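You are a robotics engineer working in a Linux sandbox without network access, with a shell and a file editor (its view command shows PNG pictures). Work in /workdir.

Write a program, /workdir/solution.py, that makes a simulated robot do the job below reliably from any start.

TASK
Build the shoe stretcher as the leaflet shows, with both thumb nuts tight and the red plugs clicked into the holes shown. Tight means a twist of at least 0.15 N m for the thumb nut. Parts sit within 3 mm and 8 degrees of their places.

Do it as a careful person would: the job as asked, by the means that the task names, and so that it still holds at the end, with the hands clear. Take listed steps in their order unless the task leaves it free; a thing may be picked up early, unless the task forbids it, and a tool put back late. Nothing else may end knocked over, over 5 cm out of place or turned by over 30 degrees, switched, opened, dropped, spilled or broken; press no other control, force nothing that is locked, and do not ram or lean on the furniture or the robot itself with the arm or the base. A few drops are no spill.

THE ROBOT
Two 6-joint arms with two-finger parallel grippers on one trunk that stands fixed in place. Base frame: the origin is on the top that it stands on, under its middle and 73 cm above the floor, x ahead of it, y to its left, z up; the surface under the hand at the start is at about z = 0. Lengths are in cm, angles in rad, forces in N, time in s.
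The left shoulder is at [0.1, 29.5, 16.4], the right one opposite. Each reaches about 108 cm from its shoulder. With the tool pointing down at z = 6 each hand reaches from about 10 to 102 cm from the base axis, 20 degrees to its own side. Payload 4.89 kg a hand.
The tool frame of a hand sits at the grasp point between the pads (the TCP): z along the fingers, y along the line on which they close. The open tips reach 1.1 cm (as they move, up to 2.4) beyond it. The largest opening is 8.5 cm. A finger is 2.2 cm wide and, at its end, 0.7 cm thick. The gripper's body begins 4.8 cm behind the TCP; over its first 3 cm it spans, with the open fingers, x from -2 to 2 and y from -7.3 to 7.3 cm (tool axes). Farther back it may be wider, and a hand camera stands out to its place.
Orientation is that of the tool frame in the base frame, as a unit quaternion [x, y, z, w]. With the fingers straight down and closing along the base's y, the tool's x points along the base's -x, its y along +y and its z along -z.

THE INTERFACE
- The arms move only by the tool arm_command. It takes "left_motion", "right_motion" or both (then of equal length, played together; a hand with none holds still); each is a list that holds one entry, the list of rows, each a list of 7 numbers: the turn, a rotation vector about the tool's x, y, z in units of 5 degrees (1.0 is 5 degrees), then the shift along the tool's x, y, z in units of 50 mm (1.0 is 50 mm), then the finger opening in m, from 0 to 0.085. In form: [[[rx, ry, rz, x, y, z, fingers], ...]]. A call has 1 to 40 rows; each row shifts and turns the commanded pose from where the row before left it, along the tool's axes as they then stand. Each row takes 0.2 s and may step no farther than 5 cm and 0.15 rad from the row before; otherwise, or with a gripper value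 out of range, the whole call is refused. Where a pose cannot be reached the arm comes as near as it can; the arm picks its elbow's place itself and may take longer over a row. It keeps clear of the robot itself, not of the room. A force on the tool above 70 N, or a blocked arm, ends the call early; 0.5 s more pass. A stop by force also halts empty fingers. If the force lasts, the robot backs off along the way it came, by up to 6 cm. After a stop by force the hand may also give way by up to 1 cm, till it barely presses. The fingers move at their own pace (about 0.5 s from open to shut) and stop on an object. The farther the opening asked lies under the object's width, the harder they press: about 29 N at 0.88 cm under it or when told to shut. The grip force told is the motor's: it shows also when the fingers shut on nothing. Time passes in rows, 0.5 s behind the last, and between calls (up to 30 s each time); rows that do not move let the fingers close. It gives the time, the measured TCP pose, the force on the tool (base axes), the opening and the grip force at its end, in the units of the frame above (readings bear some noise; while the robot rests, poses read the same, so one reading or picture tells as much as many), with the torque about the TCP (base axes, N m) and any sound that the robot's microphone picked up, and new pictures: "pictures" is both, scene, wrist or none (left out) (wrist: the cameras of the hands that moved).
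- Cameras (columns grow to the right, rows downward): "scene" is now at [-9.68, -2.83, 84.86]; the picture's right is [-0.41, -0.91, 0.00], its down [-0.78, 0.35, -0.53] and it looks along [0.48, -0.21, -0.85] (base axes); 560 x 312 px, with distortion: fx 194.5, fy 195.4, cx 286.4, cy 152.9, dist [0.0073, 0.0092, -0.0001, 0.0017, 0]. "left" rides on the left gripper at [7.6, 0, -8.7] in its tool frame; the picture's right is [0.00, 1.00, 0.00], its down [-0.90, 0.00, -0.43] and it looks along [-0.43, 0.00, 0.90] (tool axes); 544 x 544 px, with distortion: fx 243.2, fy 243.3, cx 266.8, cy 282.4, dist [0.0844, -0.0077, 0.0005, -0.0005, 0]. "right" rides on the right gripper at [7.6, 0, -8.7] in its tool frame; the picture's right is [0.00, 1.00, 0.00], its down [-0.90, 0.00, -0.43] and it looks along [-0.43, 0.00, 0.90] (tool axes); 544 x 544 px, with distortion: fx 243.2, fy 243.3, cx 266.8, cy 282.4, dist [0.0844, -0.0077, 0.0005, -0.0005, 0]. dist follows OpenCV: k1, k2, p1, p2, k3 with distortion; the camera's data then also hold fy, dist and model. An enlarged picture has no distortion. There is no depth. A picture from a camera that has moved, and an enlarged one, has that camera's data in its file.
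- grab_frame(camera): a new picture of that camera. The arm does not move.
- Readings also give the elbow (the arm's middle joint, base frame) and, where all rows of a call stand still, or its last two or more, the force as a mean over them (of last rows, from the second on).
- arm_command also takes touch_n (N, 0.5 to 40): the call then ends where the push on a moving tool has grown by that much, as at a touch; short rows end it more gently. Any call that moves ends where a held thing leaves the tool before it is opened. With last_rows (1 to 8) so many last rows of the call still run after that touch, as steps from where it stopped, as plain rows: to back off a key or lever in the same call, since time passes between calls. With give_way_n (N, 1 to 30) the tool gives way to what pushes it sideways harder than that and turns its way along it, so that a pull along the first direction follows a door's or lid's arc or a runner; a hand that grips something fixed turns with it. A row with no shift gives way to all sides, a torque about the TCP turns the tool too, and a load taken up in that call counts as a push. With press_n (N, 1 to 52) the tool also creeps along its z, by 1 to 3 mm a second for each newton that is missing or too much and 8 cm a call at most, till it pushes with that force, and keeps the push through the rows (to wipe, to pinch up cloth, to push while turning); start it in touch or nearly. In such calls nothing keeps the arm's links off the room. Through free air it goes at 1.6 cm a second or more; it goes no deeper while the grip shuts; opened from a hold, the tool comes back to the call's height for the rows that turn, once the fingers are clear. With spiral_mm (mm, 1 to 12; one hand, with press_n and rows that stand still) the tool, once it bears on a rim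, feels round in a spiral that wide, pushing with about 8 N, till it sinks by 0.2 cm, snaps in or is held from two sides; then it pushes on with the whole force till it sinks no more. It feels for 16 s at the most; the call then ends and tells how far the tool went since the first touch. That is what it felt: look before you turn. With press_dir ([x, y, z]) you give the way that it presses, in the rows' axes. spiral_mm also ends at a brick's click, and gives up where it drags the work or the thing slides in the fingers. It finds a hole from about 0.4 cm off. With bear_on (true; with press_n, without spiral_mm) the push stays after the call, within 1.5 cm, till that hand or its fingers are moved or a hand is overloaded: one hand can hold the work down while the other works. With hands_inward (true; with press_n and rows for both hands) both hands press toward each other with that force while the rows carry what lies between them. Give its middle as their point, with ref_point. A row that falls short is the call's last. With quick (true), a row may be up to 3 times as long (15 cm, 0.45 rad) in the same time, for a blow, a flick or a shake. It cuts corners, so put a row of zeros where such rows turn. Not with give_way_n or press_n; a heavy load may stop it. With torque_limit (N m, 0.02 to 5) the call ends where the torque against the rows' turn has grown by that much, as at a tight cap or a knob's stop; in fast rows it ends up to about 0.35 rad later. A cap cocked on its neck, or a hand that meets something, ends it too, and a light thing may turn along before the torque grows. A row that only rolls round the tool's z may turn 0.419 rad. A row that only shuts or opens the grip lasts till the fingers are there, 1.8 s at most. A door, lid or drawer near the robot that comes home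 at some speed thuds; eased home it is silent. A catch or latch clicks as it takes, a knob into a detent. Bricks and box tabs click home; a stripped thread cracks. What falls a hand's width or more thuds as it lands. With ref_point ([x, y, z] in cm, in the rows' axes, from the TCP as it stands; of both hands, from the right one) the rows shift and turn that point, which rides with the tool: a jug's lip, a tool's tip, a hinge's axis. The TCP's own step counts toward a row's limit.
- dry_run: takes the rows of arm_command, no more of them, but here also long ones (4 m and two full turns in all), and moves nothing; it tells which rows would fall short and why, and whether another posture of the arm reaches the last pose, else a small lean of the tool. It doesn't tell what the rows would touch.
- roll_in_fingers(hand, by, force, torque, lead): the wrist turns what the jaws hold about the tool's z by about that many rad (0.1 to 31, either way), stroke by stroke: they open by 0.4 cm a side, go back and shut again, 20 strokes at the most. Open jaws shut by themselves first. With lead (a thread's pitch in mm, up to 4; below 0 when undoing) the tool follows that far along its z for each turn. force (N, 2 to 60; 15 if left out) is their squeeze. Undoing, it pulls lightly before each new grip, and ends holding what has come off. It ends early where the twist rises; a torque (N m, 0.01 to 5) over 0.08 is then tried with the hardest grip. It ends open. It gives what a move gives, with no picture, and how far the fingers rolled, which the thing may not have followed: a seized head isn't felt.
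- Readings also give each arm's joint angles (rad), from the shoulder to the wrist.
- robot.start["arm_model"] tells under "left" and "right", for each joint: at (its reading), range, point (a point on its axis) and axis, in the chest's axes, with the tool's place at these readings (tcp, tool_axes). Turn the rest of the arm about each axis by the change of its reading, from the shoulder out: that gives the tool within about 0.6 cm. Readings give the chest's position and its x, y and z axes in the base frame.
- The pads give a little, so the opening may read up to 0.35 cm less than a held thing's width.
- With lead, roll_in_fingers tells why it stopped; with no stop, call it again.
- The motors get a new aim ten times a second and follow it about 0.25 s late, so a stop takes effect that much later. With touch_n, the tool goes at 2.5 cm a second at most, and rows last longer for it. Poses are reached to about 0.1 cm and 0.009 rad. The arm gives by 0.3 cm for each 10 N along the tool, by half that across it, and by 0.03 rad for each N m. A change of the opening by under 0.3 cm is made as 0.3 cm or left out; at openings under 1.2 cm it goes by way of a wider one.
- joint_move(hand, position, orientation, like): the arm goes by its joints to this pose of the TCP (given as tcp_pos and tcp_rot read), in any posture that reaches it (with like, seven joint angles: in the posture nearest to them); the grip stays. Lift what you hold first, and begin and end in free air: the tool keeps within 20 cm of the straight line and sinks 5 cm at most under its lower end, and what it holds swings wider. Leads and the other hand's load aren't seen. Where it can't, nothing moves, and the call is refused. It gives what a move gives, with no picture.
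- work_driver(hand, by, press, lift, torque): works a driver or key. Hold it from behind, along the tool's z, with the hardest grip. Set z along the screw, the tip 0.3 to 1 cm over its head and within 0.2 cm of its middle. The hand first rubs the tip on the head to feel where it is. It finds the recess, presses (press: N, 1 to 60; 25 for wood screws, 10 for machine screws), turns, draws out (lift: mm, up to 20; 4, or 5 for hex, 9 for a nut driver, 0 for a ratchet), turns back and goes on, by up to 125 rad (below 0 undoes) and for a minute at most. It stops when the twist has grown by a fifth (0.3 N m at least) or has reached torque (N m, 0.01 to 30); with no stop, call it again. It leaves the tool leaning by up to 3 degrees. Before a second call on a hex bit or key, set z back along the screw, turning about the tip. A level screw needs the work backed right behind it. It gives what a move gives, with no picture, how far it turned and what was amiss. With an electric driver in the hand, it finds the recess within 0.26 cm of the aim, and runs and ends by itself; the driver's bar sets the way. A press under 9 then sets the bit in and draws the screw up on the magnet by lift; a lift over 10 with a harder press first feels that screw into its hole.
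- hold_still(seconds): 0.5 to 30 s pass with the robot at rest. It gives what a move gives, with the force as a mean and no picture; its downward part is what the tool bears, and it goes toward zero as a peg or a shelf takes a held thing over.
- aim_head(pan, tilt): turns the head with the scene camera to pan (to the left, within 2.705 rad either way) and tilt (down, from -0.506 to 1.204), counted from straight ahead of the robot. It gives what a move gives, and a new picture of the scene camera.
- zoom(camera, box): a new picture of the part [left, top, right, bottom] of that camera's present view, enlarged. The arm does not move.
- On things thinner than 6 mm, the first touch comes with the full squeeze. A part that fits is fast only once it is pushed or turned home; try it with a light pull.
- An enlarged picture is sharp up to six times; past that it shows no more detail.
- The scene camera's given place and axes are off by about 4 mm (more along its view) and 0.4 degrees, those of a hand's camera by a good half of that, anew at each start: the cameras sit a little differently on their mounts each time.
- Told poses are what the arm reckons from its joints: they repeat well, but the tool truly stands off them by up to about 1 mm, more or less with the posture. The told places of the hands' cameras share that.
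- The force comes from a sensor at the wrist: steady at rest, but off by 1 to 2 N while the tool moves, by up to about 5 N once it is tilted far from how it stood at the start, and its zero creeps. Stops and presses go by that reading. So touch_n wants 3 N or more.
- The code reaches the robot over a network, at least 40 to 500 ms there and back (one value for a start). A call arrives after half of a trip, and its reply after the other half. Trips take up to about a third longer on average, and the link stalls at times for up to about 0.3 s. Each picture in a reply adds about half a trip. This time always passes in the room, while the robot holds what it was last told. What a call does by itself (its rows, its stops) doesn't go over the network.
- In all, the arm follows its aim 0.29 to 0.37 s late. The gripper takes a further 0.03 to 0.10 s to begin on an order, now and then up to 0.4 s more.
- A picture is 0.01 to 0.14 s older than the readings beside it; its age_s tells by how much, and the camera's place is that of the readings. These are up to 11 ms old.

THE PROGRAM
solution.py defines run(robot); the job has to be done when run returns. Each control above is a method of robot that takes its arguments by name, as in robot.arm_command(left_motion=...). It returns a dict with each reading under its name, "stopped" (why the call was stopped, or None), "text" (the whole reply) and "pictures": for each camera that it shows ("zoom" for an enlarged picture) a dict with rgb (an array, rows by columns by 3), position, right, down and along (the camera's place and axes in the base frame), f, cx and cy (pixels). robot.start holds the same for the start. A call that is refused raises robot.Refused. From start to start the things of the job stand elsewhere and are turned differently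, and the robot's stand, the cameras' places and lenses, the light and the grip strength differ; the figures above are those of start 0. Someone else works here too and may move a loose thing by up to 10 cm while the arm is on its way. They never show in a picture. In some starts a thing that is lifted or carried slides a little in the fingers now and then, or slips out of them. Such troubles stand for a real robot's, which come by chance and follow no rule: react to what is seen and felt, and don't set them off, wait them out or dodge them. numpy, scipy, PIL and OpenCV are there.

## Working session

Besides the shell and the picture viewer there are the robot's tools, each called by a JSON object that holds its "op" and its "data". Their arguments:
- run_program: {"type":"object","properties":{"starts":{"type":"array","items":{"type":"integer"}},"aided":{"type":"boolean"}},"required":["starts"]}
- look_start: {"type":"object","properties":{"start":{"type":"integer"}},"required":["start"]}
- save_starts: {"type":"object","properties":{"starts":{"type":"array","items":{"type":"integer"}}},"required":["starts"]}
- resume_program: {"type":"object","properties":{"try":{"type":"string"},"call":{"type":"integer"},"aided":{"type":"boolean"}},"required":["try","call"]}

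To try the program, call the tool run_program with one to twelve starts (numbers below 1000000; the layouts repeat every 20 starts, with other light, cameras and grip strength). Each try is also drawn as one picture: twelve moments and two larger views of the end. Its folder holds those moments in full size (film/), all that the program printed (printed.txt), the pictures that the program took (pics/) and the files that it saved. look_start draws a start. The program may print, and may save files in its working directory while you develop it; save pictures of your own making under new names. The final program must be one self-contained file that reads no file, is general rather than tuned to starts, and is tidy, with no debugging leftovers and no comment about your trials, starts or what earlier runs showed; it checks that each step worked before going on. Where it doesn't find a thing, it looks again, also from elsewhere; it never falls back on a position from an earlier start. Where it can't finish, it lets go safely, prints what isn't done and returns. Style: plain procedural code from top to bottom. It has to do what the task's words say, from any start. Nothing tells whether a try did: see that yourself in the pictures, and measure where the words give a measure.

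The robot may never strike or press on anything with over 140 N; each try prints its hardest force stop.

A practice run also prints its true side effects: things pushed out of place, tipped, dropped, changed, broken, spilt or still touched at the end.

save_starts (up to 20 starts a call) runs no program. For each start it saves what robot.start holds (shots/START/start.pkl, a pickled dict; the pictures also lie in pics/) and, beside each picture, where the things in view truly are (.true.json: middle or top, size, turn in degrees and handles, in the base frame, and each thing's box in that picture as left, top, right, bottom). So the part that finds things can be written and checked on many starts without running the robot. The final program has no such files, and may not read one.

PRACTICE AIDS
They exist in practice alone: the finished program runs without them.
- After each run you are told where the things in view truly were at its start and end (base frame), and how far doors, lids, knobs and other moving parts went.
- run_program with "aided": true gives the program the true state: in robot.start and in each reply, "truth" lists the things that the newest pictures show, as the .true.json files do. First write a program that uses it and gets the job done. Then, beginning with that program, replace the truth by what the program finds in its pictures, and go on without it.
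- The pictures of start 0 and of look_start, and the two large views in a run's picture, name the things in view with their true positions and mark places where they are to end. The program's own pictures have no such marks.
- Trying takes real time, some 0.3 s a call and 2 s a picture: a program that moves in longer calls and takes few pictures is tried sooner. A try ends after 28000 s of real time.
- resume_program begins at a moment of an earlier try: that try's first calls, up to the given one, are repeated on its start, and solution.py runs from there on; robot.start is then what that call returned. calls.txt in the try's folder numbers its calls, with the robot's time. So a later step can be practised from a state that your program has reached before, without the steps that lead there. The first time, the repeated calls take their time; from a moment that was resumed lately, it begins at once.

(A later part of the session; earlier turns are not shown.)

```bash
cd /workdir && cat src/70_*.py
```

```text
# ---------------------------------------------------------------- taking and setting down

def grip_on(name, yaw, pitch=0.0):
    """A tool pose on a part, and how far the fingertips reach past the spot that they grip."""
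    kind = kind_of(name)
    depth = kind.depth + 0.35 * abs(np.sin(pitch))
    return pointing_down(kind.contact, yaw, pitch) @ frame(UP * (depth - tip_reach(kind.width))), depth


def lean_of(pose):
    return norm(swing(UP, -pose[:3, 2]))


def strain(hand, pose):
    """How awkward a tool pose is for an arm."""
    return (lean_and_yaw(hand, pose)[1] / np.pi) ** 2 + lean_of(pose) ** 2


def tightness(space):
    """The cost of leaving only that much space around the gripper."""
    return 3 * max(0, 0.7 - space)


def grips(hand, name, pose, steepest):
    """The ways to hold a part as it lies: cost, the part's pose as it is then counted, tool pose on it, opening."""
    kind = kind_of(name)
    pitches = [pitch for pitch in np.arange(-9, 10) * 0.26 if abs(pitch) <= steepest]
    for twin, yaw, pitch in product(twins(name, pose), kind.yaws, pitches):
        grip, depth = grip_on(name, yaw, pitch)
        lowest = twin @ grip
        if lean_of(lowest) > 1.15:
            continue
        floor = min(0.05, *(floor_gap(arm_outline(hand, lowest, kind.width + spare)) for spare in (0, 1.8)))
        for rise in np.array([0.05, 0.2, 0.35, 0.47]) - floor:
            if rise > 1 or depth + rise * lowest[2, 2] < 0.06:
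                break
            taking = above(lowest, rise)
            spaces = [(room(taking, kind.width + spare, name), spare) for spare in (1.8, 1.1, 0.5)]
            if costs := [(1.8 - spare + tightness(space), spare) for space, spare in spaces if space > 0.02]:
                cost, spare = min(costs)
                cost += 0.6 * kind.yaws.index(yaw) + 2 * (rise + floor) + 4 * abs(taking[2, 1]) + strain(hand, taking)
                cost += sum(np.less(gap(taking, earlier), (1.5, 0.2)).all() for earlier in job.tried)
                yield cost + 2 * lean_of(taking) ** 2, twin, inv(twin) @ taking, kind.width + spare
                break


def choose_grip(hand, name, pose, goals, steepest):
    """The best way to hold a part that also brings it to one of the goals, or None."""
    plans = []
    for cost, twin, grip, opening in grips(hand, name, pose, steepest):
        ends = [goal for goal in goals if lean_of(goal @ grip) < 1.15 and keeps_clear(hand, goal @ grip)]
        if ends := sorted(ends, key=lambda goal: strain(hand, goal @ grip))[:3]:
            plans.append((cost + 4 * lean_of(ends[0] @ grip), Record(pose=twin, grip=grip, opening=opening), ends))
    for _, plan, ends in sorted(plans, key=lambda entry: entry[0])[:14]:
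        if can_reach(hand, plan.pose @ plan.grip):
            for plan.goal in ends:
                if can_reach(hand, plan.pose @ plan.grip, above(plan.goal @ plan.grip, 0.8)):
                    return plan
    return None


def check_loads():
    """Checks that the held parts are still between the fingers; if not, notes where they fell."""
    for hand, load in job.load.items():
        slipped = f"({hand} hand): the held thing left" in (job.reading["stopped"] or "")
        if load and (slipped or width(hand) < kind_of(load.name).width - 0.5):
            job.last_seen[load.name], job.load[hand] = middle_of(load.name, held(hand)), None
            raise Trouble(f"the {load.name} is not in the fingers")


def held(hand):
    """The pose of the part that a hand holds."""
    return tool(hand) @ job.load[hand].pose


def look_in_hand(hand):
    """Measures how the held part sits in the fingers; it may have slid down or pivoted there."""
    load = job.load[hand]
    view = close_up(hand, load.name, held(hand), 0.8)
    pivot, best = flat(apply(view.tool, UP * 1.8), np.arctan2(-view.tool[0, 1], view.tool[1, 1])), (None, 0.0)
    for pitch in (0, 0.08, -0.08, 0.16, -0.16, 0.25, -0.25, 0.35, -0.35):
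        start = pivot @ tipped(pitch) @ inv(pivot) @ held(hand)
        best = max(best, fit(model_of(load.name), start, [view], IN_HAND, pivot=pivot), key=lambda result: result[1])
        if best[1] > 0.65:
            break
    if best[1] < 0.35:
        raise Trouble(f"the {load.name} sits badly in the fingers")
    load.pose = inv(view.tool) @ best[0]


def take(hand, name, goals, steepest):
    """Grips a part so that it can be brought to one of the goals, and lifts it. Gives that goal."""
    kind, model = kind_of(name), model_of(name)
    first = inspect(hand, name)
    plan = choose_grip(hand, name, job.poses[name], goals, steepest)
    if not plan:
        raise Unreachable(f"the {hand} hand has no grip on the {name}")
    job.tried.append(taking := plan.pose @ plan.grip)
    job.opening[hand] = plan.opening
    tips = apply(taking, gripper_model(kind.width).corners)[:, 2].min()
    over = min(apply(plan.pose, model.corners)[:, 2].max() - tips + 0.7, 3.5)
    lower(hand, above(taking, over))
    second = close_up(hand, name, plan.pose, 1.5)
    pose = plan.pose
    if shade_match(second, model, pose, things(name))[1] > 0.25:
        score, pose = judge([first, second], name, pose, ANYHOW)
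        if min(score, judge([second], name, pose, LYING, 0.15)[0]) < LIKELY:
            raise Trouble(f"the {name} has moved")
    pose = min(twins(name, level_off(name, pose)), key=lambda twin: gap(twin, plan.pose)[1])
    taking = pose @ plan.grip
    taking = above(taking, max(0, 0.03 - floor_gap(arm_outline(hand, taking, kind.width))))
    settle(hand, above(taking, over))
    if slide(hand, UP * (taking[2, 3] - tool(hand)[2, 3]), 0.5, touch_n=6) and gap(tool(hand), taking)[0] > 0.3:
        raise Trouble(f"the fingers met something at the {name}")
    in_hand = inv(tool(hand)) @ pose
    in_hand[1, 3] -= apply(in_hand, kind.contact)[1]
    job.load[hand] = Record(name=name, pose=in_hand, origin=job.poses.pop(name))
    set_fingers(hand, kind.width - 1.2)
    slide(hand, UP * 1.5, 0.4)
    lift(hand)
    look_in_hand(hand)
    return plan.goal


def carry(hand, pose):
    """Brings the held part to a pose in free air."""
    travel(hand, pose @ inv(job.load[hand].pose))


def let_go(hand, spare):
    job.poses[job.load[hand].name], job.load[hand] = held(hand), None
    set_fingers(hand, width(hand) + spare)
    lift(hand)


def set_down(hand, pose):
    """Lowers the held part until it rests, and lets go."""
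    goal = pose @ inv(job.load[hand].pose)
    travel(hand, at_height(goal, TRAVEL_HEIGHT))
    sink(hand, TRAVEL_HEIGHT - goal[2, 3] + 0.4)
    let_go(hand, 1.2)


def free_places(name, attitude):
    """Poses in which a part could rest on the board in that attitude, the roomiest first."""
    model = model_of(name)
    others = np.vstack([apply(pose, thing.skin) for thing, pose in things(name)[1:]])[:, :2]
    spots = [apply(job.board, [x, y, 0]) for x in (-7, -2, 3) for y in range(-26, 27, 4)]
    spots.sort(key=lambda spot: 0.1 * norm(spot - [32, 0, 0]) - min(norm(others - spot[:2], axis=1).min(), 12))
    for spot, yaw in product(spots[:6], np.arange(8) * np.pi / 4):
        pose = resting(name, flat(spot, yaw) @ attitude @ frame(-model.middle))
        if norm(apply(pose, model.corners)[:, None, :2] - others, axis=2).min() > 2:
            yield pose


def lay_out(hands, name, goals):
    """Moves a part that cannot be brought to a goal as it lies, so that it lies better."""
    kind = kind_of(name)
    for attitude, hand in product(kind.rests, hands):
        park(other(hand))
        places = list(free_places(name, attitude))
        handy = (pose for pose in places[:24] if choose_grip(hand, name, pose, goals, kind.steepest))
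        with suppress(Unreachable):
            set_down(hand, take(hand, name, list(islice(handy, 10)) or places, np.pi))
            lose(name)
            return
    raise Trouble(f"neither hand can take the {name}")


def pick_up(name, goals):
    """Takes a part with whichever hand can bring it to one of the goals. Gives the hand."""
    for _ in range(3):
        hands = [nearer := nearer_hand(middle_of(name, pose_of(name))), other(nearer)]
        for hand in hands:
            with suppress(Unreachable):
                take(hand, name, goals, kind_of(name).steepest)
                return hand
        lay_out(hands, name, goals)
    raise Trouble(f"the {name} does not come to lie well")


def put_aside(hand):
    """Sets the held part down as it hangs in the fingers: on a free spot, or else where it came from."""
    load = job.load[hand]
    lift(hand)
    places = free_places(load.name, frame(rotation=held(hand)[:3, :3]))
    set_down(hand, next((pose for pose in places if can_reach(hand, above(pose @ inv(load.pose), 1))), load.origin))


# ---------------------------------------------------------------- fitting parts to the stretcher

def locate(hand, point, others=()):
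    """Measures the stretcher around a point of it. Gives the picture, or None if it does not show the stretcher."""
    view = photograph(hand, around(apply(pose_of("spindle"), point), 6.5))
    score, pose = judge([view], "spindle", job.poses["spindle"], RESTING, 0.8, others)
    if score < LIKELY:
        return None
    job.poses["spindle"] = level_off("spindle", pose)
    return view


def sight_seat(hand, seat, carrier):
    """Looks past the held part at its seat. Gives the seat's pose as the part that bears it tells it."""
    load = job.load[hand]
    for _ in range(2):
        target = job.poses["spindle"] @ seat
        hover = at_height(target @ inv(load.pose), TRAVEL_HEIGHT)
        views = [shifted(hover, (target[:3, 3] - apply(hover, [ahead, aside, 0])) * [1, 1, 0])
                 for ahead in (6, 2) for aside in (5.5, -5.5)]
        travel(hand, next((pose for pose in views if can_reach(hand, pose)), hover))
        blockers = [(model_of(load.name), held(hand))]
        if view := locate(hand, seat[:3, 3], blockers):
            spindle, base = job.poses["spindle"], job.seats.get(carrier, np.eye(4))
            blockers += [(model_of(name), spindle @ pose) for name, pose in job.seats.items() if name != carrier]
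            pose, _ = fit(MODELS[carrier], spindle @ base, [view], [0.1, 0.1, 0.02, 0.005, 0.005, 0.015],
                          blockers + things("spindle"), 0.12)
            return level_off(carrier, pose) @ inv(base) @ seat
        inspect(other(hand), "spindle")
        park(other(hand))
    raise Trouble("the stretcher cannot be made out")


def align(hand, point, target):
    """Creeps until a point of the held part is straight over the target."""
    for _ in range(8):
        error = (target - apply(held(hand), point)) * [1, 1, 0]
        if norm(error) < 0.04:
            return
        creep(hand, error * 0.6)


def press(hand, forces, **options):
    """Presses straight down with one force after the other, until a click is heard."""
    for force in forces:
        if not job.clicked:
            downward = [float(value) for value in -tool(hand)[2, :3]]
            command(hand, still_rows(hand, 5), press_n=force, press_dir=downward, **options)


def put_on(hand, seat, carrier):
    """Brings the held part over its seat (a pose on the spindle) and lowers it on, as far as it goes freely."""
    load = job.load[hand]
    kind = kind_of(load.name)

    def awkward(twin):
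        pose = job.poses["spindle"] @ twin @ inv(load.pose)
        return strain(hand, pose) + tightness(room(above(pose, 0.5), kind.width + 0.8))

    for miss in [(0, 0), (0, 0), (0.15, 0), (-0.15, 0), (0, 0.15), (0, -0.15)]:
        chosen = next((twin for twin in sorted(twins(load.name, seat), key=awkward)
                       if can_reach(hand, above(job.poses["spindle"] @ twin @ inv(load.pose), 0.8))), None)
        if chosen is None:
            raise Trouble(f"the {hand} hand cannot reach the seat of the {load.name}")
        target = sight_seat(hand, chosen, carrier)
        carry(hand, above(target, kind.entry + 1.5))
        look_in_hand(hand)
        hover = above(target, kind.entry + 0.3 + 0.9 * np.sin(lean_of(tool(hand))))
        for _ in range(3):
            settle(hand, hover @ inv(load.pose))
            look_in_hand(hand)
            if gap(held(hand), hover)[1] < (0.06 if is_round(load.name) else 0.014):
                break
        align(hand, UP * kind.lead_in, target[:3, 3] + [*miss, 0])
        sink(hand, held(hand)[2, 3] - target[2, 3] + 0.2)
        if kind.feel and held(hand)[2, 3] - target[2, 3] > kind.home:
            press(hand, [8], spiral_mm=4)
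        height = held(hand)[2, 3] - target[2, 3]
        if height < kind.home:
            return
        slide(hand, UP * (kind.entry + 0.6 - height), 0.4)
    raise Trouble(f"the {load.name} does not go on")


def is_seated(name, seat, play=0.0, slack=1.0):
    """Whether a part, as last seen, sits on its seat or at most play above it."""
    pose = pose_of(name)
    pose = inv(pose_of("spindle") @ seat) @ pose
    offset = middle_of(name, pose) - model_of(name).middle
    angle = norm(swing(UP, pose[:3, 2])) if is_round(name) else min(norm(six(twin)[3:]) for twin in twins(name, pose))
    return norm(offset - UP * np.clip(offset[2], 0, play)) < 0.28 * slack and angle < 0.1 * slack


def place(name, seat, spare, play=0.0, forces=(), carrier="spindle"):
    """Fetches a part, lowers and presses it onto its seat and lets go, unless it is there already. Gives the hand."""
    if job.retries:
        lose(name)
    if is_seated(name, seat, play, 2 if is_round(name) else 1):
        hand = nearer_hand(middle_of(name, job.poses[name]))
        inspect(hand, "spindle")
        return hand
    job.clicked = False
    hand = pick_up(name, twins(name, job.poses["spindle"] @ seat))
    put_on(hand, seat, carrier)
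    if forces and lean_of(tool(hand)) < 0.2:
        press(hand, forces)
        slide(hand, UP * 0.1, 0.1)
    let_go(hand, spare)
    return hand


def check_seat(hand, name, seat, play=0.0):
    """Looks whether a part sits on its seat, or at most play above it."""
    for look_again in (True, False):
        job.poses[name] = above(job.poses["spindle"] @ seat, play / 2)
        if view := locate(hand, middle_of(name, seat)):
            score, job.poses[name] = judge([view], name, above(job.poses["spindle"] @ seat, play / 2), SEATED, 0.6)
            if score > LIKELY and is_seated(name, seat, play):
                return
        if look_again:
            inspect(hand, "spindle")
    raise Trouble(f"the {name} does not sit in its place")


def press_on(hand, point, forces):
    """Presses on a point of the stretcher with shut fingers. Gives how far above it they stayed."""
    job.opening[hand] = 0.0
    poses = [job.poses["spindle"] @ pointing_down(point + UP * tip_reach(0), yaw) for yaw in np.arange(4) * np.pi / 2]
    pose = min(poses, key=lambda pose: strain(hand, pose) + tightness(room(above(pose, 0.8), 0.0)))
    lower(hand, above(pose, 1.5))
    sink(hand, 2)
    press(hand, forces)
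    height = tool(hand)[2, 3] - pose[2, 3]
    slide(hand, UP, 0.3)
    job.opening[hand] = 6.0
    lift(hand)
    return height
```

```bash
cd /workdir && cat src/80_*.py; cat dev/debug.py dev/quick.py dev/rep.py dev/ed.py dev/off.py dev/mj.py
```

```text
# ---------------------------------------------------------------- the steps of the leaflet

PARTS = ["spindle", "left half", "right half", "plate", "nut 1", "nut 2", "heel", "plug 1", "plug 2", "plug 3"]
THREAD = 0.8


def find_parts():
    """The parts that are easiest to tell are searched for first, as each one found is left out after that."""
    survey(["plug 1", "plug 2", "plug 3", "spindle", "left half", "right half", "block", "heel", "plate",
            "nut 1", "nut 2"])
    for name in PARTS:
        pose_of(name)


def spindle_place():
    """Where on the board the stretcher has room to be built, toe to the right; None if it can stay where it is."""
    loose = np.vstack([apply(pose, model.skin) for model, pose in things("spindle")[1:]])
    footprint = np.vstack([box((BUTT_X, -3), (-1.6, 1.6), [0]), box((-2, TOE_X), (-4.4, 4.4), [0])])

    def cost(pose):
        x, y, _ = apply(inv(pose), loose).T
        space = min(np.hypot(np.maximum(abs(x - middle) - length, 0), np.maximum(abs(y) - wide, 0)).min()
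                    for middle, length, wide in [(5.5, 8, 4.4), (5, 2, 6.5), (-9.2, 2.5, 4.5), (-16, 2.3, 3.5)])
        overhang = (np.abs(apply(inv(job.board) @ pose, footprint)[:, :2]) - job.board_size).max()
        askew = wrap(yaw_of(pose) - yaw_of(job.board) + np.pi / 2)
        return (2 * max(0, 1.8 - space) ** 2 + 5 * max(0, overhang + 1) + 4 * askew ** 2 + 5000 * (1 - pose[2, 2])
                + 0.01 * (pose[0, 3] - 30) ** 2 + 0.003 * (pose[1, 3] + 4) ** 2)

    places = [job.board @ flat([x, y, BOARD_TOP], askew - np.pi / 2)
              for x in np.arange(-10, 8, 1.0) for y in np.arange(-16, 17, 1.5) for askew in np.arange(-3, 4) * 0.12]
    best = min(places, key=cost)
    return None if cost(job.poses["spindle"]) < cost(best) + 1.5 else best


def lay_spindle():
    if job.retries:
        lose("spindle")
        find("spindle")
    goal = spindle_place()
    if goal is not None:
        hand = pick_up("spindle", [goal])
        carry(hand, shifted(held(hand), (middle_of("spindle", goal) - middle_of("spindle", held(hand))) * [1, 1, 0]))
        set_down(hand, goal)
        job.poses["spindle"] = goal
        inspect(hand, "spindle")
        if gap(job.poses["spindle"], goal)[0] > 2:
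            raise Trouble("the spindle is not where it was to be laid")


def fit_half(name, side):
    """The toe is turned out by a hair on the way down, so that it clears the brass wedge."""
    seat = frame([0, side * STUD_Y, SEAT])
    hand = place(name, seat @ flat([0, 0, 0], side * 0.009), 0.35)
    if press_on(hand, apply(seat, [5.6, side * 0.2, TOE_TOP]), [12]) > 0.28:
        raise Trouble(f"the {name} does not go down onto its front pin")
    check_seat(hand, name, seat)
    add_to_stretcher(name, seat)


def fit_plate():
    seat = frame([0, 0, SEAT + HUMP])
    check_seat(place("plate", seat, 0.8), "plate", seat)
    add_to_stretcher("plate", seat)


def hold_knob():
    """The left hand grips the spindle's knob, leaning away from the studs."""
    inspect("left", "spindle")
    poses = [job.poses["spindle"] @ pointing_down(KNOB, yaw, pitch) @ frame([0, 0, 0.6 - tip_reach(3)])
             for yaw, pitch in [(0, 0.4), (np.pi, -0.5), (0, 0.25), (np.pi, -0.3), (np.pi, 0)]]
    grip = next((pose for pose in poses if room(pose, 4.4, "spindle") > 0.2 and can_reach("left", pose)), None)
    if grip is None:
        raise Trouble("the knob cannot be held")
    job.opening["left"] = 4.4
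    lower("left", above(grip, 3))
    settle("left", above(grip, 3))
    if slide("left", -UP * 3, 0.5, touch_n=6):
        raise Trouble("the fingers met something at the knob")
    set_fingers("left", 2.2)
    if not 2.5 < width("left") < 3.4:
        raise Trouble("the knob is not in the fingers")


def run_down():
    """The right hand rolls the nut between its fingers until that stops turning."""
    for _ in range(6):
        job.reading = job.robot.roll_in_fingers(hand="right", by=31, force=15, torque=0.25, lead=1.0)
        if "twist" in (job.reading["stopped"] or ""):
            return
    raise Trouble("the nut does not come to a stop")


def twist_tight():
    """The right hand twists the nut on in small steps until its wrist feels well over the twist that is asked."""
    set_fingers("right", 1.1)
    for _ in range(12):
        command("right", rows_along("right", [np.eye(4), flat([0, 0, 0], 0.035)]) + still_rows("right", 3))
        if job.reading["right_wrist_torque"][2] > 0.23:
            return
    raise Trouble("the nut does not get tight")


def fit_nut(name, side):
    """Starts a nut on its stud; the right hand tightens it while the left one holds the knob."""
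    seat = frame([0, side * STUD_Y, SEAT + HUMP + PLATE_THICK])
    check_seat(place(name, seat, 0.9, THREAD), name, seat, THREAD)
    hold_knob()
    grip, _ = grip_on(name, 0)
    poses = [twin @ grip for twin in twins(name, job.poses["spindle"] @ seat)]
    seated = min(poses, key=lambda pose: strain("right", pose) + tightness(room(pose, 3.3, name)))
    job.opening["right"] = 3.3
    travel("right", at_height(seated, TRAVEL_HEIGHT))
    check_seat("right", name, seat, THREAD)
    pose = shifted(seated, job.poses[name][:3, 3] - (seated @ inv(grip))[:3, 3])
    settle("right", above(pose, 1.5))
    if slide("right", -UP * 1.5, 0.5, touch_n=6):
        raise Trouble(f"the fingers met something at {name}")
    run_down()
    slide("right", UP * ((job.poses["spindle"] @ seat @ grip)[2, 3] - tool("right")[2, 3]), 0.3, touch_n=6)
    twist_tight()
    for hand, opening in [("right", 3.3), ("left", 4.4)]:
        set_fingers(hand, opening)
        lift(hand)
    check_seat("right", name, seat)
    add_to_stretcher(name, seat)


def fit_heel():
    seat = frame([HEEL_PIN_X, 0, SEAT])
    check_seat(place("heel", seat, 1.2, forces=[10]), "heel", seat)
    add_to_stretcher("heel", seat)


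def fit_plug(name, side, number):
    """A plug is pushed home in the grip; where the hand leans or that fails, with the fingertips."""
    x, y = PLUG_HOLES[number]
    seat, play, forces = frame([x, side * (STUD_Y + y), SEAT + TOE_TOP]), 0.6, (10, 20, 30, 40, 50)
    hand = place(name, seat, 0.9, play, forces, "left half" if side > 0 else "right half")
    if not job.clicked:
        check_seat(hand, name, seat, play)
        press_on(hand, apply(seat, [0, 0, 1.34]), forces)
    if not job.clicked:
        raise Trouble(f"{name} does not click in")
    check_seat(hand, name, seat)
    add_to_stretcher(name, seat)


def clear_hands():
    """Sets down what the hands hold, lets go and lifts them clear."""
    for hand in HANDS:
        with suppress(Exception):
            if job.load[hand]:
                put_aside(hand)
        with suppress(Exception):
            if job.load[hand]:
                sink(hand, tool(hand)[2, 3])
                let_go(hand, 1.2)
        if job.reading[hand + "_grasp_force"] > 5:
            set_fingers(hand, width(hand) + 0.9)
        lift(hand)


def attempt(step, *details):
    """Does a step, starting it afresh after a trouble."""
    for retries in range(8):
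        job.retries = retries
        try:
            return step(*details)
        except Exception as trouble:
            print(f"{step.__name__}: {trouble}")
            clear_hands()
    raise Trouble(f"{step.__name__} failed again and again")


def begin(robot):
    job.robot, job.reading, job.clicked = robot, robot.start, False
    job.opening, job.load = dict.fromkeys(HANDS, 8.5), dict.fromkeys(HANDS)
    job.cast, job.camera_error = {}, dict.fromkeys(HANDS, np.eye(4))
    job.mount = {hand: inv(tool(hand)) @ told_camera(robot.start["pictures"][hand]) for hand in HANDS}
    job.arm_base = {hand: np.array(robot.start["arm_model"][hand]["point"][0][:2]) for hand in HANDS}
    job.poses, job.last_seen, job.tried, job.seats, job.stretcher = {}, {}, [], {}, MODELS["spindle"]
    for hand in HANDS:
        move(hand, at_height(tool(hand), 38), pointing_down([42, SIDE[hand] * 27, 38]))


def run(robot):
    begin(robot)
    try:
        for hand in ("right", "left"):
            attempt(tune_camera, hand)
        attempt(find_parts)
        marks = attempt(read_leaflet)
        attempt(lay_spindle)
        attempt(fit_half, "left half", 1)
        attempt(fit_half, "right half", -1)
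        attempt(fit_plate)
        attempt(fit_nut, "nut 1", 1)
        attempt(fit_nut, "nut 2", -1)
        attempt(fit_heel)
        for number, mark in enumerate(marks, 1):
            attempt(fit_plug, f"plug {number}", *mark)
        print("The stretcher is built.")
    except Trouble as trouble:
        print(f"Stopped, as {trouble}. Not fitted: {', '.join(name for name in PARTS[1:] if name not in job.seats)}.")
    for hand in HANDS:
        move(hand, *route(tool(hand), rest_pose(hand)))

# ================================================================ development hooks
import builtins, pickle, time, os, traceback, sys
_log=open('log.txt','w')
def log(*a): builtins.print(*a,file=_log,flush=True)
def print(*a):
    builtins.print(*a); log('PRINT',*a); e=sys.exc_info()[1]
    if e is not None and not isinstance(e,Trouble): log(traceback.format_exc())
np.set_printoptions(precision=2,suppress=True,linewidth=200)
def ps(p): return 'None' if p is None else f"{p[:3,3].round(2)} yaw {np.degrees(yaw_of(p)):.1f} lean {np.degrees(swing(UP,p[:3,2]*np.sign(p[2,2])))[:2].round(1)}{' FLIP' if p[2,2]<0 else ''}"
def ds(p): v=six(p); return f"{v[:3].round(2)} {np.degrees(v[3:]).round(1)}"
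DBG=Record(n=0,calls=0,truth={},pics=0,save=True,quiet=0,t0=time.time(),known={},dry=0)
try: DBG.start=int(os.getcwd().split('start')[-1].split('_')[0])
except Exception: DBG.start=0
class Spy:
    def __init__(s,r): s.r=r; s.start=r.start; s.Refused=r.Refused; s.note(r.start)
    def note(s,o):
        if o.get('truth'): DBG.last_truth=o['truth']
    def __getattr__(s,name):
        def f(**k):
            DBG.calls+=1; o=getattr(s.r,name)(**k); s.note(o)
            if name=='zoom': return o
            if name=='dry_run':
                DBG.dry+=1
                if 'fall short' in o['text']: log(f'   #{DBG.calls} dry',o['text'][:130].replace('\n',' '))
                return o
            hs=[h for h in HANDS if h+'_motion' in k or k.get('hand')==h]
            opt={a:(np.round(b,2).tolist() if a=='press_dir' else b) for a,b in k.items() if 'motion' not in a}
            for h in hs:
                q=frame(o[h+'_tcp_pos'],Rotation.from_quat(o[h+'_tcp_rot']).as_matrix())
                log(f"   #{DBG.calls} t{o['t']:.0f} {h[0].upper()} {name if name!='arm_command' else len(k[h+'_motion'][0])} {opt or ''} {q[:3,3]} y{np.degrees(yaw_of(q[:3,:3]@DOWN)):.1f} F{o.get(h+'_mean force') or o[h+'_force']} T{o[h+'_wrist_torque']} w{o[h+'_grip_width']} g{o[h+'_grasp_force']}",(o['stopped'] or '').replace('the force on the tool changed by as much as was asked','TOUCH').split(';')[0][:160])
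            extra=[l for l in o['text'].split('\n') if not any(l.startswith(p) for p in ('t:','left_','right_','chest','head','truth','left joints','right joints','stopped in row'))]
            if extra: log('      >',' | '.join(extra)[:500])
            return o
        return f
_make_view=make_view
def make_view(hand,picture,tool_pose,opening):
    v=_make_view(hand,picture,tool_pose,opening); DBG.pics+=1; v.id=DBG.pics; v.rgb=picture['rgb']
    v.raw=dict(picture,hand=hand,opening=opening,tool=tool_pose,mount=job.mount[hand],error=job.camera_error[hand].copy(),truth=getattr(DBG,'last_truth',None),
        state={k:getattr(job,k,None) for k in ('poses','seats','cast','board','board_size','leaflet','load','last_seen','arm_base')})
    if DBG.save:
        r=dict(v.raw); r['rgb']=None; r['png']=cv2.imencode('.jpg',v.rgb[:,:,::-1],[cv2.IMWRITE_JPEG_QUALITY,97,cv2.IMWRITE_JPEG_SAMPLING_FACTOR,cv2.IMWRITE_JPEG_SAMPLING_FACTOR_444])[1]; pickle.dump(r,open(f'v{v.id:03d}.pkl','wb'))
    return v
def overlay(v,m,pose,blockers=(),text=''):
    im=v.rgb[:,:,::-1].copy()
    for u in project(v,apply(pose,m.point[visible_edges(v,m,pose,blockers)])): cv2.circle(im,(int(round(u[0])),int(round(u[1]))),1,(0,255,0),-1)
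    cv2.putText(im,text,(4,16),0,0.5,(0,255,255)); return im
TRUTH={'stretcher spindle':('spindle',[-4.5,0,2.95]),'left wooden toe half':('left half',[5.7,.35,2.1]),'right wooden toe half':('right half',[5.7,-.35,2.1]),'wooden heel block':('heel',[-.2,0,2.05]),'brass hinge plate':('plate',[0,0,.15]),'thumb nut':('nut',[0,0,.7]),'red bunion plug':('plug',[0,0,.2])}
def truth_of(v,kind,p):
    c=[(np.array(t['centre'])-apply(p,TRUTH[t['name']][1]),t) for t in v.raw['truth'] or [] if TRUTH.get(t['name'],[0])[0]==kind]
    if not c: return ''
    d,t=min(c,key=lambda a:norm(a[0])); return f" | true-fit {d.round(2)} yaw {t['yaw']} tilt {t['tilt']}"
def note_fit(tag,model,pose,p,q,views,blockers):
    name=([n for n,m in MODELS.items() if m is model]+['spindle'])[0]; DBG.n+=1
    log(f'  {tag}{DBG.n:03d} v{[v.id for v in views]} {name} q {q:.2f} {ps(p)} | moved {ds(inv(pose)@p)}'+truth_of(views[-1],name,p))
    if DBG.save: cv2.imwrite(f'f{DBG.n:03d}.jpg',np.hstack([overlay(v,model,p,blockers,f'{DBG.n} {name} {q:.2f}') for v in views[:3]]),[cv2.IMWRITE_JPEG_QUALITY,85])
_fit=fit
def fit(model,pose,views,spread,blockers=(),*a,**k):
    p,q=_fit(model,pose,views,spread,blockers,*a,**k)
    if not DBG.quiet: note_fit('fit',model,pose,p,q,views,blockers)
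    return p,q
_judge=judge
def judge(views,name,pose,spread,reach=0.9,others=()):
    DBG.quiet+=1
    try: q,p=_judge(views,name,pose,spread,reach,others)
    finally: DBG.quiet-=1
    if not DBG.quiet: note_fit('jdg',model_of(name),pose,p,q,views,[*things(name),*others])
    return q,p
_search=search
def search(views,name,*a):
    DBG.quiet+=1; t=time.time()
    try: r=_search(views,name,*a)
    finally: DBG.quiet-=1
    log(f'  search v{[v.id for v in views]} {name} ({time.time()-t:.0f}s):',' ; '.join(f'{s:.2f} {ps(p)}' for s,p in r[:3]),truth_of(views[-1],name.rstrip(' 123'),r[0][1]) if r else '')
    if r and len(views)>1: note_fit('best',model_of(name),r[0][1],r[0][1],r[0][0],views,things(name))
    return r
def _traced(f):
    def g(*a,**k):
        log(f'== {f.__name__}',*[x for x in a if isinstance(x,(str,int))],f'[{time.time()-DBG.t0:.0f}s]'); r=f(*a,**k)
        if r is not None and not isinstance(r,Record): log(f'   <- {f.__name__}',ps(r) if getattr(r,'shape',0)==(4,4) else str(r).replace('\n','')[:150] if f.__name__!='calibrate' else f'{ds(job.camera_error[a[0]])} {ps(r[0])} misfit {r[1]:.2f}')
        return r
    g.__name__=f.__name__; return g
for _n in 'survey read_leaflet tune_camera calibrate lay_spindle spindle_place fit_half fit_plate fit_nut fit_heel fit_plug take put_on find inspect check_seat press_on hold_knob run_down twist_tight set_down clear_hands lay_out sight_seat put_aside poke'.split():
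    if _n in globals(): globals()[_n]=_traced(globals()[_n])
_run=run
def run(robot):
    try: _run(Spy(robot))
    except Exception: log(traceback.format_exc()); raise
    finally: log('END',f'[{time.time()-DBG.t0:.0f}s]',DBG.calls,'calls',DBG.dry,'dry')

_choose=choose_grip
def choose_grip(hand,name,pose,*a):
    r=_choose(hand,name,pose,*a)
    log(f'   choose_grip {hand} {name} at {ps(pose)} ->', r and f'tool {ps(r.pose@r.grip)} open {r.opening:.1f} goal tool {ps(r.goal@r.grip)}')
    return r

def fit_nut(name, side):
    log('== fit_nut (quick)',name)
    seat = frame([0, side * STUD_Y, SEAT + HUMP + PLATE_THICK])
    check_seat(place(name, seat, 0.9, THREAD), name, seat, THREAD)
    add_to_stretcher(name, above(seat, 0.6))
# compact report of a run: python dev/rep.py 014
import sys,glob,re
for d in sorted(glob.glob(f'/workdir/runs/{sys.argv[1]}_*'),key=lambda s:int(s.split('start')[1].split('_')[0])):
    try: L=open(d+'/log.txt').read().split('\n')
    except Exception: print(d,'no log'); continue
    out=[]
    for i,l in enumerate(L):
        if l.startswith('PRINT'): out.append(f'[{i+1}] '+l[6:110])
        if l.startswith('== find') or l.startswith('== lay_out'): out.append(f'[{i+1}] '+l[3:].split('[')[0].strip())
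        if l.startswith('Traceback'): out.append(f'[{i+1}] TRACEBACK '+[x for x in L[i:] if 'Error' in x or 'Refused' in x][-1][:150])
    n=sum(l.startswith('== sight_seat') for l in L); m=sum(l.startswith('== put_on') for l in L)
    t=[re.search(r' t(\d+) ',l)[1] for l in L if re.match(r'   #\d+ t\d+ ',l)]
    print(d.split('_',1)[1],f'puts {m}/{n} t{t[-1] if t else 0}',L[-2][:24],'|',' ; '.join(out))
def sub(path, old, new, count=1):
    path='/workdir/src/'+path if '/' not in path else path
    s=open(path).read()
    assert old in s, (path, old[:60])
    open(path,'w').write(s.replace(old,new,count))
def between(path, a, b, new):
    path='/workdir/src/'+path if '/' not in path else path
    s=open(path).read(); i=s.index(a); j=s.index(b,i) if b else len(s)
    open(path,'w').write(s[:i]+new+s[j:])
# offline helpers: exec src, load saved views
import glob,pickle,os,sys,time
for _f in sorted(glob.glob('/workdir/src/*.py')): exec(compile(open(_f).read(),_f,'exec'))
np.set_printoptions(precision=2,suppress=True,linewidth=200)
job.camera_error={h:np.eye(4) for h in HANDS}; job.cast={}; job.retries=0; job.tried=[]; job.last_seen={}
def restore(v):
    st=v.raw['state']; job.board,job.board_size,job.leaflet=st['board'],st['board_size'],st['leaflet']
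    job.stretcher=MODELS['spindle']; job.seats={}; job.poses={}
    for n,s in st['seats'].items(): job.poses[n]=s; add_to_stretcher(n,s)
    job.poses=dict(st['poses']); job.load=st['load']
    if st.get('arm_base'): job.arm_base=st['arm_base']
TRUTH={'stretcher spindle':('spindle',[-4.5,0,2.95]),'left wooden toe half':('left half',[5.7,.35,2.1]),'right wooden toe half':('right half',[5.7,-.35,2.1]),'wooden heel block':('heel',[-.2,0,2.05]),'brass hinge plate':('plate',[0,0,.15]),'thumb nut':('nut',[0,0,.7]),'red bunion plug':('plug',[0,0,.2])}
def true_poses(truth):
    out=[]
    for t in truth:
        if t['name'] in TRUTH:
            n,o=TRUTH[t['name']]; out.append((n,flat(t['centre'],np.radians(t['yaw']))@frame(-np.array(o)),t))
    return out
def ps(p): return f"{p[:3,3].round(2)} yaw {np.degrees(yaw_of(p)):.1f} lean {np.degrees(swing(UP,p[:3,2]))[:2].round(1)}"
def ds(p): v=six(p); return f"{v[:3].round(2)} {np.degrees(v[3:]).round(1)}"
def load(f):
    d=pickle.load(open(f,'rb'))
    if d.get('rgb') is None: d['rgb']=cv2.imdecode(d['png'],1)[:,:,::-1].copy()
    if 'error' in d: job.camera_error[d['hand']]=d['error']
    if 'last_seen' in d.get('state',{}): job.cast.update(d['state']['cast'])
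    v=make_view(d['hand'],d,d['tool'],d['opening']); v.rgb=d['rgb']; v.truth=d.get('truth'); v.raw=d; return v
def overlay(v,m,pose,blockers=(),im=None,col=(0,255,0),r=1):
    im=v.rgb[:,:,::-1].copy() if im is None else im
    for u in project(v,apply(pose,m.point[visible_edges(v,m,pose,blockers)])): cv2.circle(im,(int(round(u[0])),int(round(u[1]))),r,col,-1)
    return im
def montage(ims,n,size=None,out='/workdir/tmp/a.png'):
    if size: ims=[cv2.resize(i,(size,size*i.shape[0]//i.shape[1]),interpolation=cv2.INTER_AREA) for i in ims]
    ims=list(ims)+[ims[0]*0]*(-len(ims)%n)
    cv2.imwrite(out,np.vstack([np.hstack(ims[i:i+n]) for i in range(0,len(ims),n)]))
SURVEYS=sorted(glob.glob('/workdir/runs/007_*')+glob.glob('/workdir/runs/008_*'),key=lambda s:int(s.split('start')[1]))
import sys,cv2,numpy as np,pickle,os
run=sys.argv[1]; n=int(sys.argv[2]); size=int(sys.argv[3]); ims=[]
for a in sys.argv[4:]:
    r=run
    if ':' in a: r,a=a.split(':')
    if a[0]=='v': im=cv2.imdecode(pickle.load(open(f'runs/{r}/v{int(a[1:]):03d}.pkl','rb'))['png'],1)
    else: im=cv2.imread(f'runs/{r}/f{int(a):03d}.jpg')
    for k in range(im.shape[1]//im.shape[0]): ims.append(cv2.resize(im[:,k*544:k*544+544],(size,size),interpolation=cv2.INTER_AREA))
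ims+=[ims[0]*0]*(-len(ims)%n)
cv2.imwrite('tmp/a.png',np.vstack([np.hstack(ims[i:i+n]) for i in range(0,len(ims),n)]))
```

```bash
cd /workdir && cat tmp/m1.py tmp/s4.py; ls runs | tail -12; ls tmp | head -80; df -h /workdir | tail -1
```

```text
# make_out on saved three-view sets: python tmp/m1.py PART NPARTS runglob [filter]
exec(open('/workdir/dev/off.py').read())
import re
cases=[]
for d in sorted(glob.glob(f'/workdir/runs/{sys.argv[3]}')):
    seen=set()
    for m in re.finditer(r'search v\[(\d+), (\d+), (\d+)\] ([a-z 0-9]+) \(\d+s\): ([\d.]+) \[([^\]]+)\].*true-fit \[([^\]]+)\] yaw (\S+) tilt (\S+)',open(d+'/log.txt').read()):
        e=np.array(m[7].split(),float); key=(m[4],m[8],m[9]) if norm(e)<2.5 else (m[4],'false')
        if key not in seen and (len(sys.argv)<5 or re.search(sys.argv[4],d+m[4])): seen.add(key); cases.append((d,[int(m[k]) for k in (1,2,3)],m[4],float(m[5]),np.array(m[6].split(),float),norm(e)<2.5))
ims=[]
for d,ids,name,old,at,real in cases[int(sys.argv[1])::int(sys.argv[2])]:
    views=[load(f'{d}/v{i:03d}.pkl') for i in ids]; restore(views[-1]); kind=name.rstrip(' 123')
    off=[o for n,o in TRUTH.values() if n==kind][0]
    ts=[t for t in views[0].truth if TRUTH.get(t['name'],[0])[0]==kind]
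    t=min(ts,key=lambda t:norm(t['centre']-at)) if ts else None
    point=np.array(t['centre'])+[0.4,-0.4,0] if real and t else at
    t0=time.time(); s,p=best_pose(views,name,point)
    if p is None: print(d[-12:],name,'none'); continue
    print(d[-12:],ids[0],name,'real' if real else 'FALSE',f'old {old:.2f} new {s:.2f}',t and (t['centre']-apply(p,off)).round(2),'tilt',t and t['tilt'],f'{np.degrees(np.arccos(p[2,2])):.0f}',f'{time.time()-t0:.0f}s',flush=True)
    ims+=[overlay(v,model_of(name),p,things(name)) for v in views]
if ims: montage(ims,6,260,f'/workdir/tmp/m{sys.argv[1]}.png')
# survey on saved wide pictures with the real search()
import sys
exec(open('/workdir/dev/off.py').read())
for r in SURVEYS[int(sys.argv[1])::2]:
    job.cast={}
    views=[load(f'{r}/{n}.pkl') for n in ('sw_left','sw_right')]
    job.board,job.board_size=find_board(views); job.leaflet=find_leaflet(views); job.poses={}; job.stretcher=MODELS['spindle']
    TP=[x for v in views for x in true_poses(v.truth)]
    t0=time.time(); out=[str(plug_marks(load(f'{r}/leaf.pkl'))==[(1,0),(-1,1),(1,2)])]
    for name in ["plug 1", "plug 2", "plug 3", "spindle", "left half", "right half", "block", "heel", "plate","nut 1", "nut 2"]:
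        kind=name.rstrip(' 123'); m=MODELS[kind]
        c=best_first([g for v in views for g in search([v],name,[np.eye(4)],[kind_of(name).level],LYING)])
        def err(p): return min([norm(apply(p,m.middle)-apply(tp,m.middle))+(kind not in('nut','plug'))*abs(wrap((yaw_of(p)-yaw_of(tp))*(1+(kind=='plate'))))*3 for k,tp,_ in TP if k==kind] or [0])
        if not c: out.append(name+' none'); continue
        job.poses[name]=c[0][1]; e=err(c[0][1]); wrong=max([s for s,p in c if err(p)>1.5] or [0])
        out.append(f"{kind[:5]} {c[0][0]:.2f}"+('' if e<1.2 else f'!!({e:.1f})')+f"<{wrong:.2f}>")
    print(r[-7:],job.board_size.round(0),' '.join(out).replace('0.','.'),round(time.time()-t0,1),flush=True)
014_start229
014_start230
014_start231
014_start237
015_start221
015_start224
015_start225
015_start226
015_start229
015_start230
015_start231
015_start237
a.png
b.png
c1.py
e1.py
e2.py
f1.py
f2.py
f3.py
fit1.pkl
h1.py
l1.py
m0.png
m1.png
m1.py
o0
o0.txt
o1
o1.txt
p1.py
s1.py
s2.py
s3.py
s4.py
scenes0.png
scenes1.png
src_013
src_014
t1.py
t2.py
t3.py
t4.py
t5.py
v1.py
x.py
y.py
/dev/vda        252G  5.1G   77G   7% /
```

```bash
cd /workdir && python dev/rep.py 015; grep -n "falls short" runs/015_start237/log.txt | head -3
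```

```text
start221 puts 6/6 t1703 END [2741s] 1281 calls 7 | [435] fit_heel: the heel is not in the fingers ; [438] find heel ; [461] lay_out heel ; [572] fit_heel: neither hand can take the heel ; [575] find heel ; [599] lay_out heel ; [710] fit_heel: neither hand can take the heel ; [713] find heel ; [737] lay_out heel ; [848] fit_heel: neither hand can take the heel ; [851] find heel ; [875] lay_out heel ; [986] fit_heel: neither hand can take the heel ; [989] find heel ; [1013] lay_out heel ; [1124] fit_heel: neither hand can take the heel ; [1127] find heel ; [1151] lay_out heel ; [1262] fit_heel: neither hand can take the heel ; [1265] find heel ; [1289] lay_out heel ; [1400] fit_heel: neither hand can take the heel ; [1402] Stopped, as fit_heel failed again and again. Not fitted: heel, plug 1, plug 2, plug 3.
start224 puts 10/10 t1500 END [2512s] 831 calls 27 | [255] fit_nut: the nut 1 is not in the fingers ; [258] find nut 1 ; [279] lay_out nut 1 ; [358] find nut 1 ; [381] lay_out nut 1 ; [461] find nut 1 ; [486] fit_nut: the nut 1 is not in the fingers ; [490] find nut 1 ; [702] fit_plug: the plug 1 is not in the fingers ; [705] find plug 1 ; [728] lay_out plug 1 ; [829] find plug 1 ; [983] The stretcher is built.
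start225 puts 6/6 t3916 END [5915s] 2640 calls 1 | [453] fit_heel: the stretcher cannot be made out ; [464] find heel ; [644] fit_heel: the heel is nowhere to be seen ; [647] find heel ; [810] lay_out heel ; [851] find heel ; [995] fit_heel: the heel is nowhere to be seen ; [998] find heel ; [1225] fit_heel: the heel has moved ; [1229] find heel ; [1465] find heel ; [1690] fit_heel: the heel is nowhere to be seen ; [1693] find heel ; [1877] fit_heel: the heel has moved ; [1881] find heel ; [2021] fit_heel: the heel is nowhere to be seen ; [2024] find heel ; [2239] fit_heel: the heel is nowhere to be seen ; [2241] Stopped, as fit_heel failed again and again. Not fitted: heel, plug 1, plug 2, plug 3.
start226 puts 9/9 t1004 END [1916s] 463 calls 74 | [599] The stretcher is built.
start229 puts 7/7 t3647 END [5515s] 2307 calls 1 | [331] fit_nut: the nut 1 is not in the fingers ; [334] find nut 1 ; [601] fit_heel: the heel is not in the fingers ; [604] find heel ; [837] lay_out heel ; [894] find heel ; [1118] fit_heel: the heel has moved ; [1123] find heel ; [1416] fit_heel: the heel has moved ; [1421] find heel ; [1682] fit_heel: the heel has moved ; [1687] find heel ; [1918] fit_heel: the heel has moved ; [1923] find heel ; [2142] fit_heel: the heel has moved ; [2147] find heel ; [2388] fit_heel: the heel is nowhere to be seen ; [2391] find heel ; [2614] fit_heel: the heel has moved ; [2618] Stopped, as fit_heel failed again and again. Not fitted: heel, plug 1, plug 2, plug 3.
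start230 puts 8/8 t3200 END [4824s] 1967 calls 9 | [276] fit_nut: the nut 1 has moved ; [280] find nut 1 ; [472] fit_heel: the stretcher cannot be made out ; [483] find heel ; [528] fit_heel: the stretcher cannot be made out ; [539] find heel ; [581] fit_heel: the heel is not in the fingers ; [584] find heel ; [884] fit_heel: the heel is nowhere to be seen ; [887] find heel ; [1086] fit_heel: the heel is nowhere to be seen ; [1089] find heel ; [1315] fit_heel: the heel is nowhere to be seen ; [1318] find heel ; [1541] fit_heel: the heel is nowhere to be seen ; [1544] find heel ; [1791] fit_heel: the heel is nowhere to be seen ; [1793] Stopped, as fit_heel failed again and again. Not fitted: heel, plug 1, plug 2, plug 3.
start231 puts 8/8 t3372 END [5205s] 2915 calls 1 | [122] fit_half: the left half has moved ; [126] find left half ; [386] lay_out nut 2 ; [624] find nut 2 ; [890] lay_out nut 2 ; [1059] find nut 2 ; [1177] fit_heel: the stretcher cannot be made out ; [1188] find heel ; [1248] fit_heel: the heel does not sit in its place ; [1251] find heel ; [1502] fit_heel: the stretcher cannot be made out ; [1514] find heel ; [1537] lay_out heel ; [1641] find heel ; [1664] lay_out heel ; [1715] find heel ; [1900] fit_heel: the heel is nowhere to be seen ; [1903] find heel ; [2128] fit_heel: the heel is nowhere to be seen ; [2131] find heel ; [2341] fit_heel: the heel is nowhere to be seen ; [2344] find heel ; [2531] fit_heel: the heel is nowhere to be seen ; [2534] find heel ; [2706] fit_heel: the heel is nowhere to be seen ; [2708] Stopped, as fit_heel failed again and again. Not fitted: heel, plug 1, plug 2, plug 3.
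start237 puts 6/6 t1616 END [2789s] 1063 calls 4 | [107] find nut 2 ; [394] lay_out nut 2 ; [434] find nut 2 ; [532] fit_heel: the heel has moved ; [536] find heel ; [741] lay_out heel ; [806] fit_heel: the heel has moved ; [810] find heel ; [845] fit_heel: the heel is not in the fingers ; [848] find heel ; [1041] fit_heel: the right arm falls short ; [1044] find heel ; [1053] fit_heel: the right arm falls short ; [1056] find heel ; [1065] fit_heel: the right arm falls short ; [1068] find heel ; [1077] fit_heel: the right arm falls short ; [1080] find heel ; [1089] fit_heel: the right arm falls short ; [1091] Stopped, as fit_heel failed again and again. Not fitted: heel, plug 1, plug 2, plug 3.
1041:PRINT fit_heel: the right arm falls short
1053:PRINT fit_heel: the right arm falls short
1065:PRINT fit_heel: the right arm falls short
```

```bash
cd /workdir && sed -n 1028,1056p runs/015_start237/log.txt | cut -c1-230; echo; sed -n 835,848p runs/015_start237/log.txt | cut -c1-230; grep -h "stopped\|Stopped\|70" runs/015_start229/printed.txt | head -5; grep -n "force on the tool\|too high\|above 70" runs/015_start229/log.txt | cut -c1-250 | head
```

```text
   #1037 dry right hand would fall short: row 2, 3, 4, 5, 6 (row 2: the arm would meet the robot's body; short by 6.6 cm and 0.89 rad; no clear
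   #1038 dry right hand would fall short: row 2, 3, 4 (row 2: the arm would meet the robot's body; short by 8.2 cm and 0.593 rad; no clear post
   #1039 dry right hand would fall short: row 2, 3 (row 2: the arm would meet the robot's body; short by 18.7 cm and 0.0 rad; no clear posture 
   #1040 dry right hand would fall short: row 2, 3, 4, 5 (row 2: the arm would meet the robot's body; short by 3.5 cm and 0.785 rad; no clear p
   #1041 dry right hand would fall short: row 2, 3, 4, 5, 6, 7, 8 (row 2: the arm would meet the robot's body; short by 2.7 cm and 0.82 rad; no
   #1042 t1593 R 16  [  5.3  -23.1   12.53] y85.9 F[-1.5, 0.5, 0.5] T[-0.06, -0.23, -0.01] w7.04 g0.1 
      > right hand out of reach, approached as far as the arm can: row 2 (row 2: the arm would meet the robot's body; short by 3.3 cm and 0.105 rad)
   #1043 t1594 R 14  [  5.3  -23.1   12.54] y85.9 F[-1.3, 0.3, 0.4] T[-0.04, -0.2, -0.01] w7.04 g0.0 
      > right hand out of reach, approached as far as the arm can: row 1 (row 1: the arm would meet the robot's body; short by 3.9 cm and 0.122 rad)
   #1044 t1595 R 14  [  5.3  -23.1   12.54] y85.9 F[-2.1, 0.5, 0.6] T[-0.07, -0.3, 0.0] w7.04 g0.0 
      > right hand out of reach, approached as far as the arm can: row 1 (row 1: the arm would meet the robot's body; short by 3.9 cm and 0.122 rad)
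   #1045 t1596 R 14  [  5.3  -23.1   12.54] y85.9 F[-1.9, 0.6, 0.6] T[-0.08, -0.28, -0.01] w7.04 g0.0 
      > right hand out of reach, approached as far as the arm can: row 1 (row 1: the arm would meet the robot's body; short by 3.9 cm and 0.122 rad)
PRINT fit_heel: the right arm falls short
== clear_hands [2773s]
== fit_heel [2773s]
== find heel [2773s]
   #1046 t1598 R 16  [  5.3  -23.1   12.54] y85.9 F[-2.2, 0.6, 0.5] T[-0.07, -0.31, -0.01] w7.04 g0.1 
      > right hand out of reach, approached as far as the arm can: row 2 (row 2: the arm would meet the robot's body; short by 3.9 cm and 0.122 rad)
   #1047 t1598 R 14  [  5.3  -23.1   12.54] y85.9 F[-2.1, 0.3, 0.5] T[-0.04, -0.3, 0.0] w7.04 g0.0 
      > right hand out of reach, approached as far as the arm can: row 1 (row 1: the arm would meet the robot's body; short by 3.9 cm and 0.122 rad)
   #1048 t1600 R 14  [  5.3  -23.1   12.54] y85.9 F[-1.8, 0.4, 0.5] T[-0.06, -0.27, -0.01] w7.04 g0.1 
      > right hand out of reach, approached as far as the arm can: row 1 (row 1: the arm would meet the robot's body; short by 3.9 cm and 0.122 rad)
   #1049 t1600 R 14  [  5.3  -23.1   12.54] y85.9 F[-1.6, 0.5, 0.5] T[-0.08, -0.23, -0.01] w7.04 g0.0 
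      > right hand out of reach, approached as far as the arm can: row 1 (row 1: the arm would meet the robot's body; short by 3.9 cm and 0.122 rad)
PRINT fit_heel: the right arm falls short
== clear_hands [2777s]
== fit_heel [2777s]
== find heel [2777s]

   #818 t1391 L 7  [42.51  8.53 12.32] y-38.3 F[0.44, -0.91, 0.33] T[0.13, 0.06, -0.01] w5.2 g43.7 
  fit148 v[165] heel q 0.78 [42.72  8.37  8.66] yaw -38.5 lean [0.3 0.2] | moved [-0.03  0.01  0.  ] [0.1 0.4 0.1] | true-fit [-0.07  0.02 -0.01] yaw -39.0 tilt 0
   <- take [33.6  20.7   1.38] yaw -111.8 lean [0. 0.]
== put_on left spindle [2474s]
== sight_seat left spindle [2474s]
   #822 t1395 L 14  [26.3  17.14 12.25] y-111.4 F[0.69, -0.84, -0.16] T[0.15, 0.17, 0.0] w5.2 g44.0 
  jdg149 v[166] spindle q 0.30 [30.26 12.18  0.99] yaw -111.7 lean [ 0.4 -0. ] | moved [-0.05  0.05 -0.01] [-0.1  0.3  0. ] | true-fit [-0.03  0.06  0.04] yaw -112.0 tilt 0
== inspect right spindle [2480s]
   #824 t1400 L 20  [36.88 48.57 26.59] y-10.9 F[0.9, -1.0, 0.7] T[0.13, 0.13, 0.01] w4.03 g0.0 stopped in row 16 (left hand): the held thing left the tool
      > heard: thud
PRINT fit_heel: the heel is not in the fingers
== clear_hands [2485s]
== fit_heel [2485s]
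== find heel [2485s]
Stopped, as fit_heel failed again and again. Not fitted: heel, plug 1, plug 2, plug 3.
197:   #147 t247 R 1  [ 18.22 -15.92   4.62] y3.4 F[-0.85, -0.73, 3.27] T[0.02, -0.01, 0.02] w3.88 g34.4 stopped in row 1 (right hand): the force on the tool passed its limit at 70 N (the readings are from after the stop)
```

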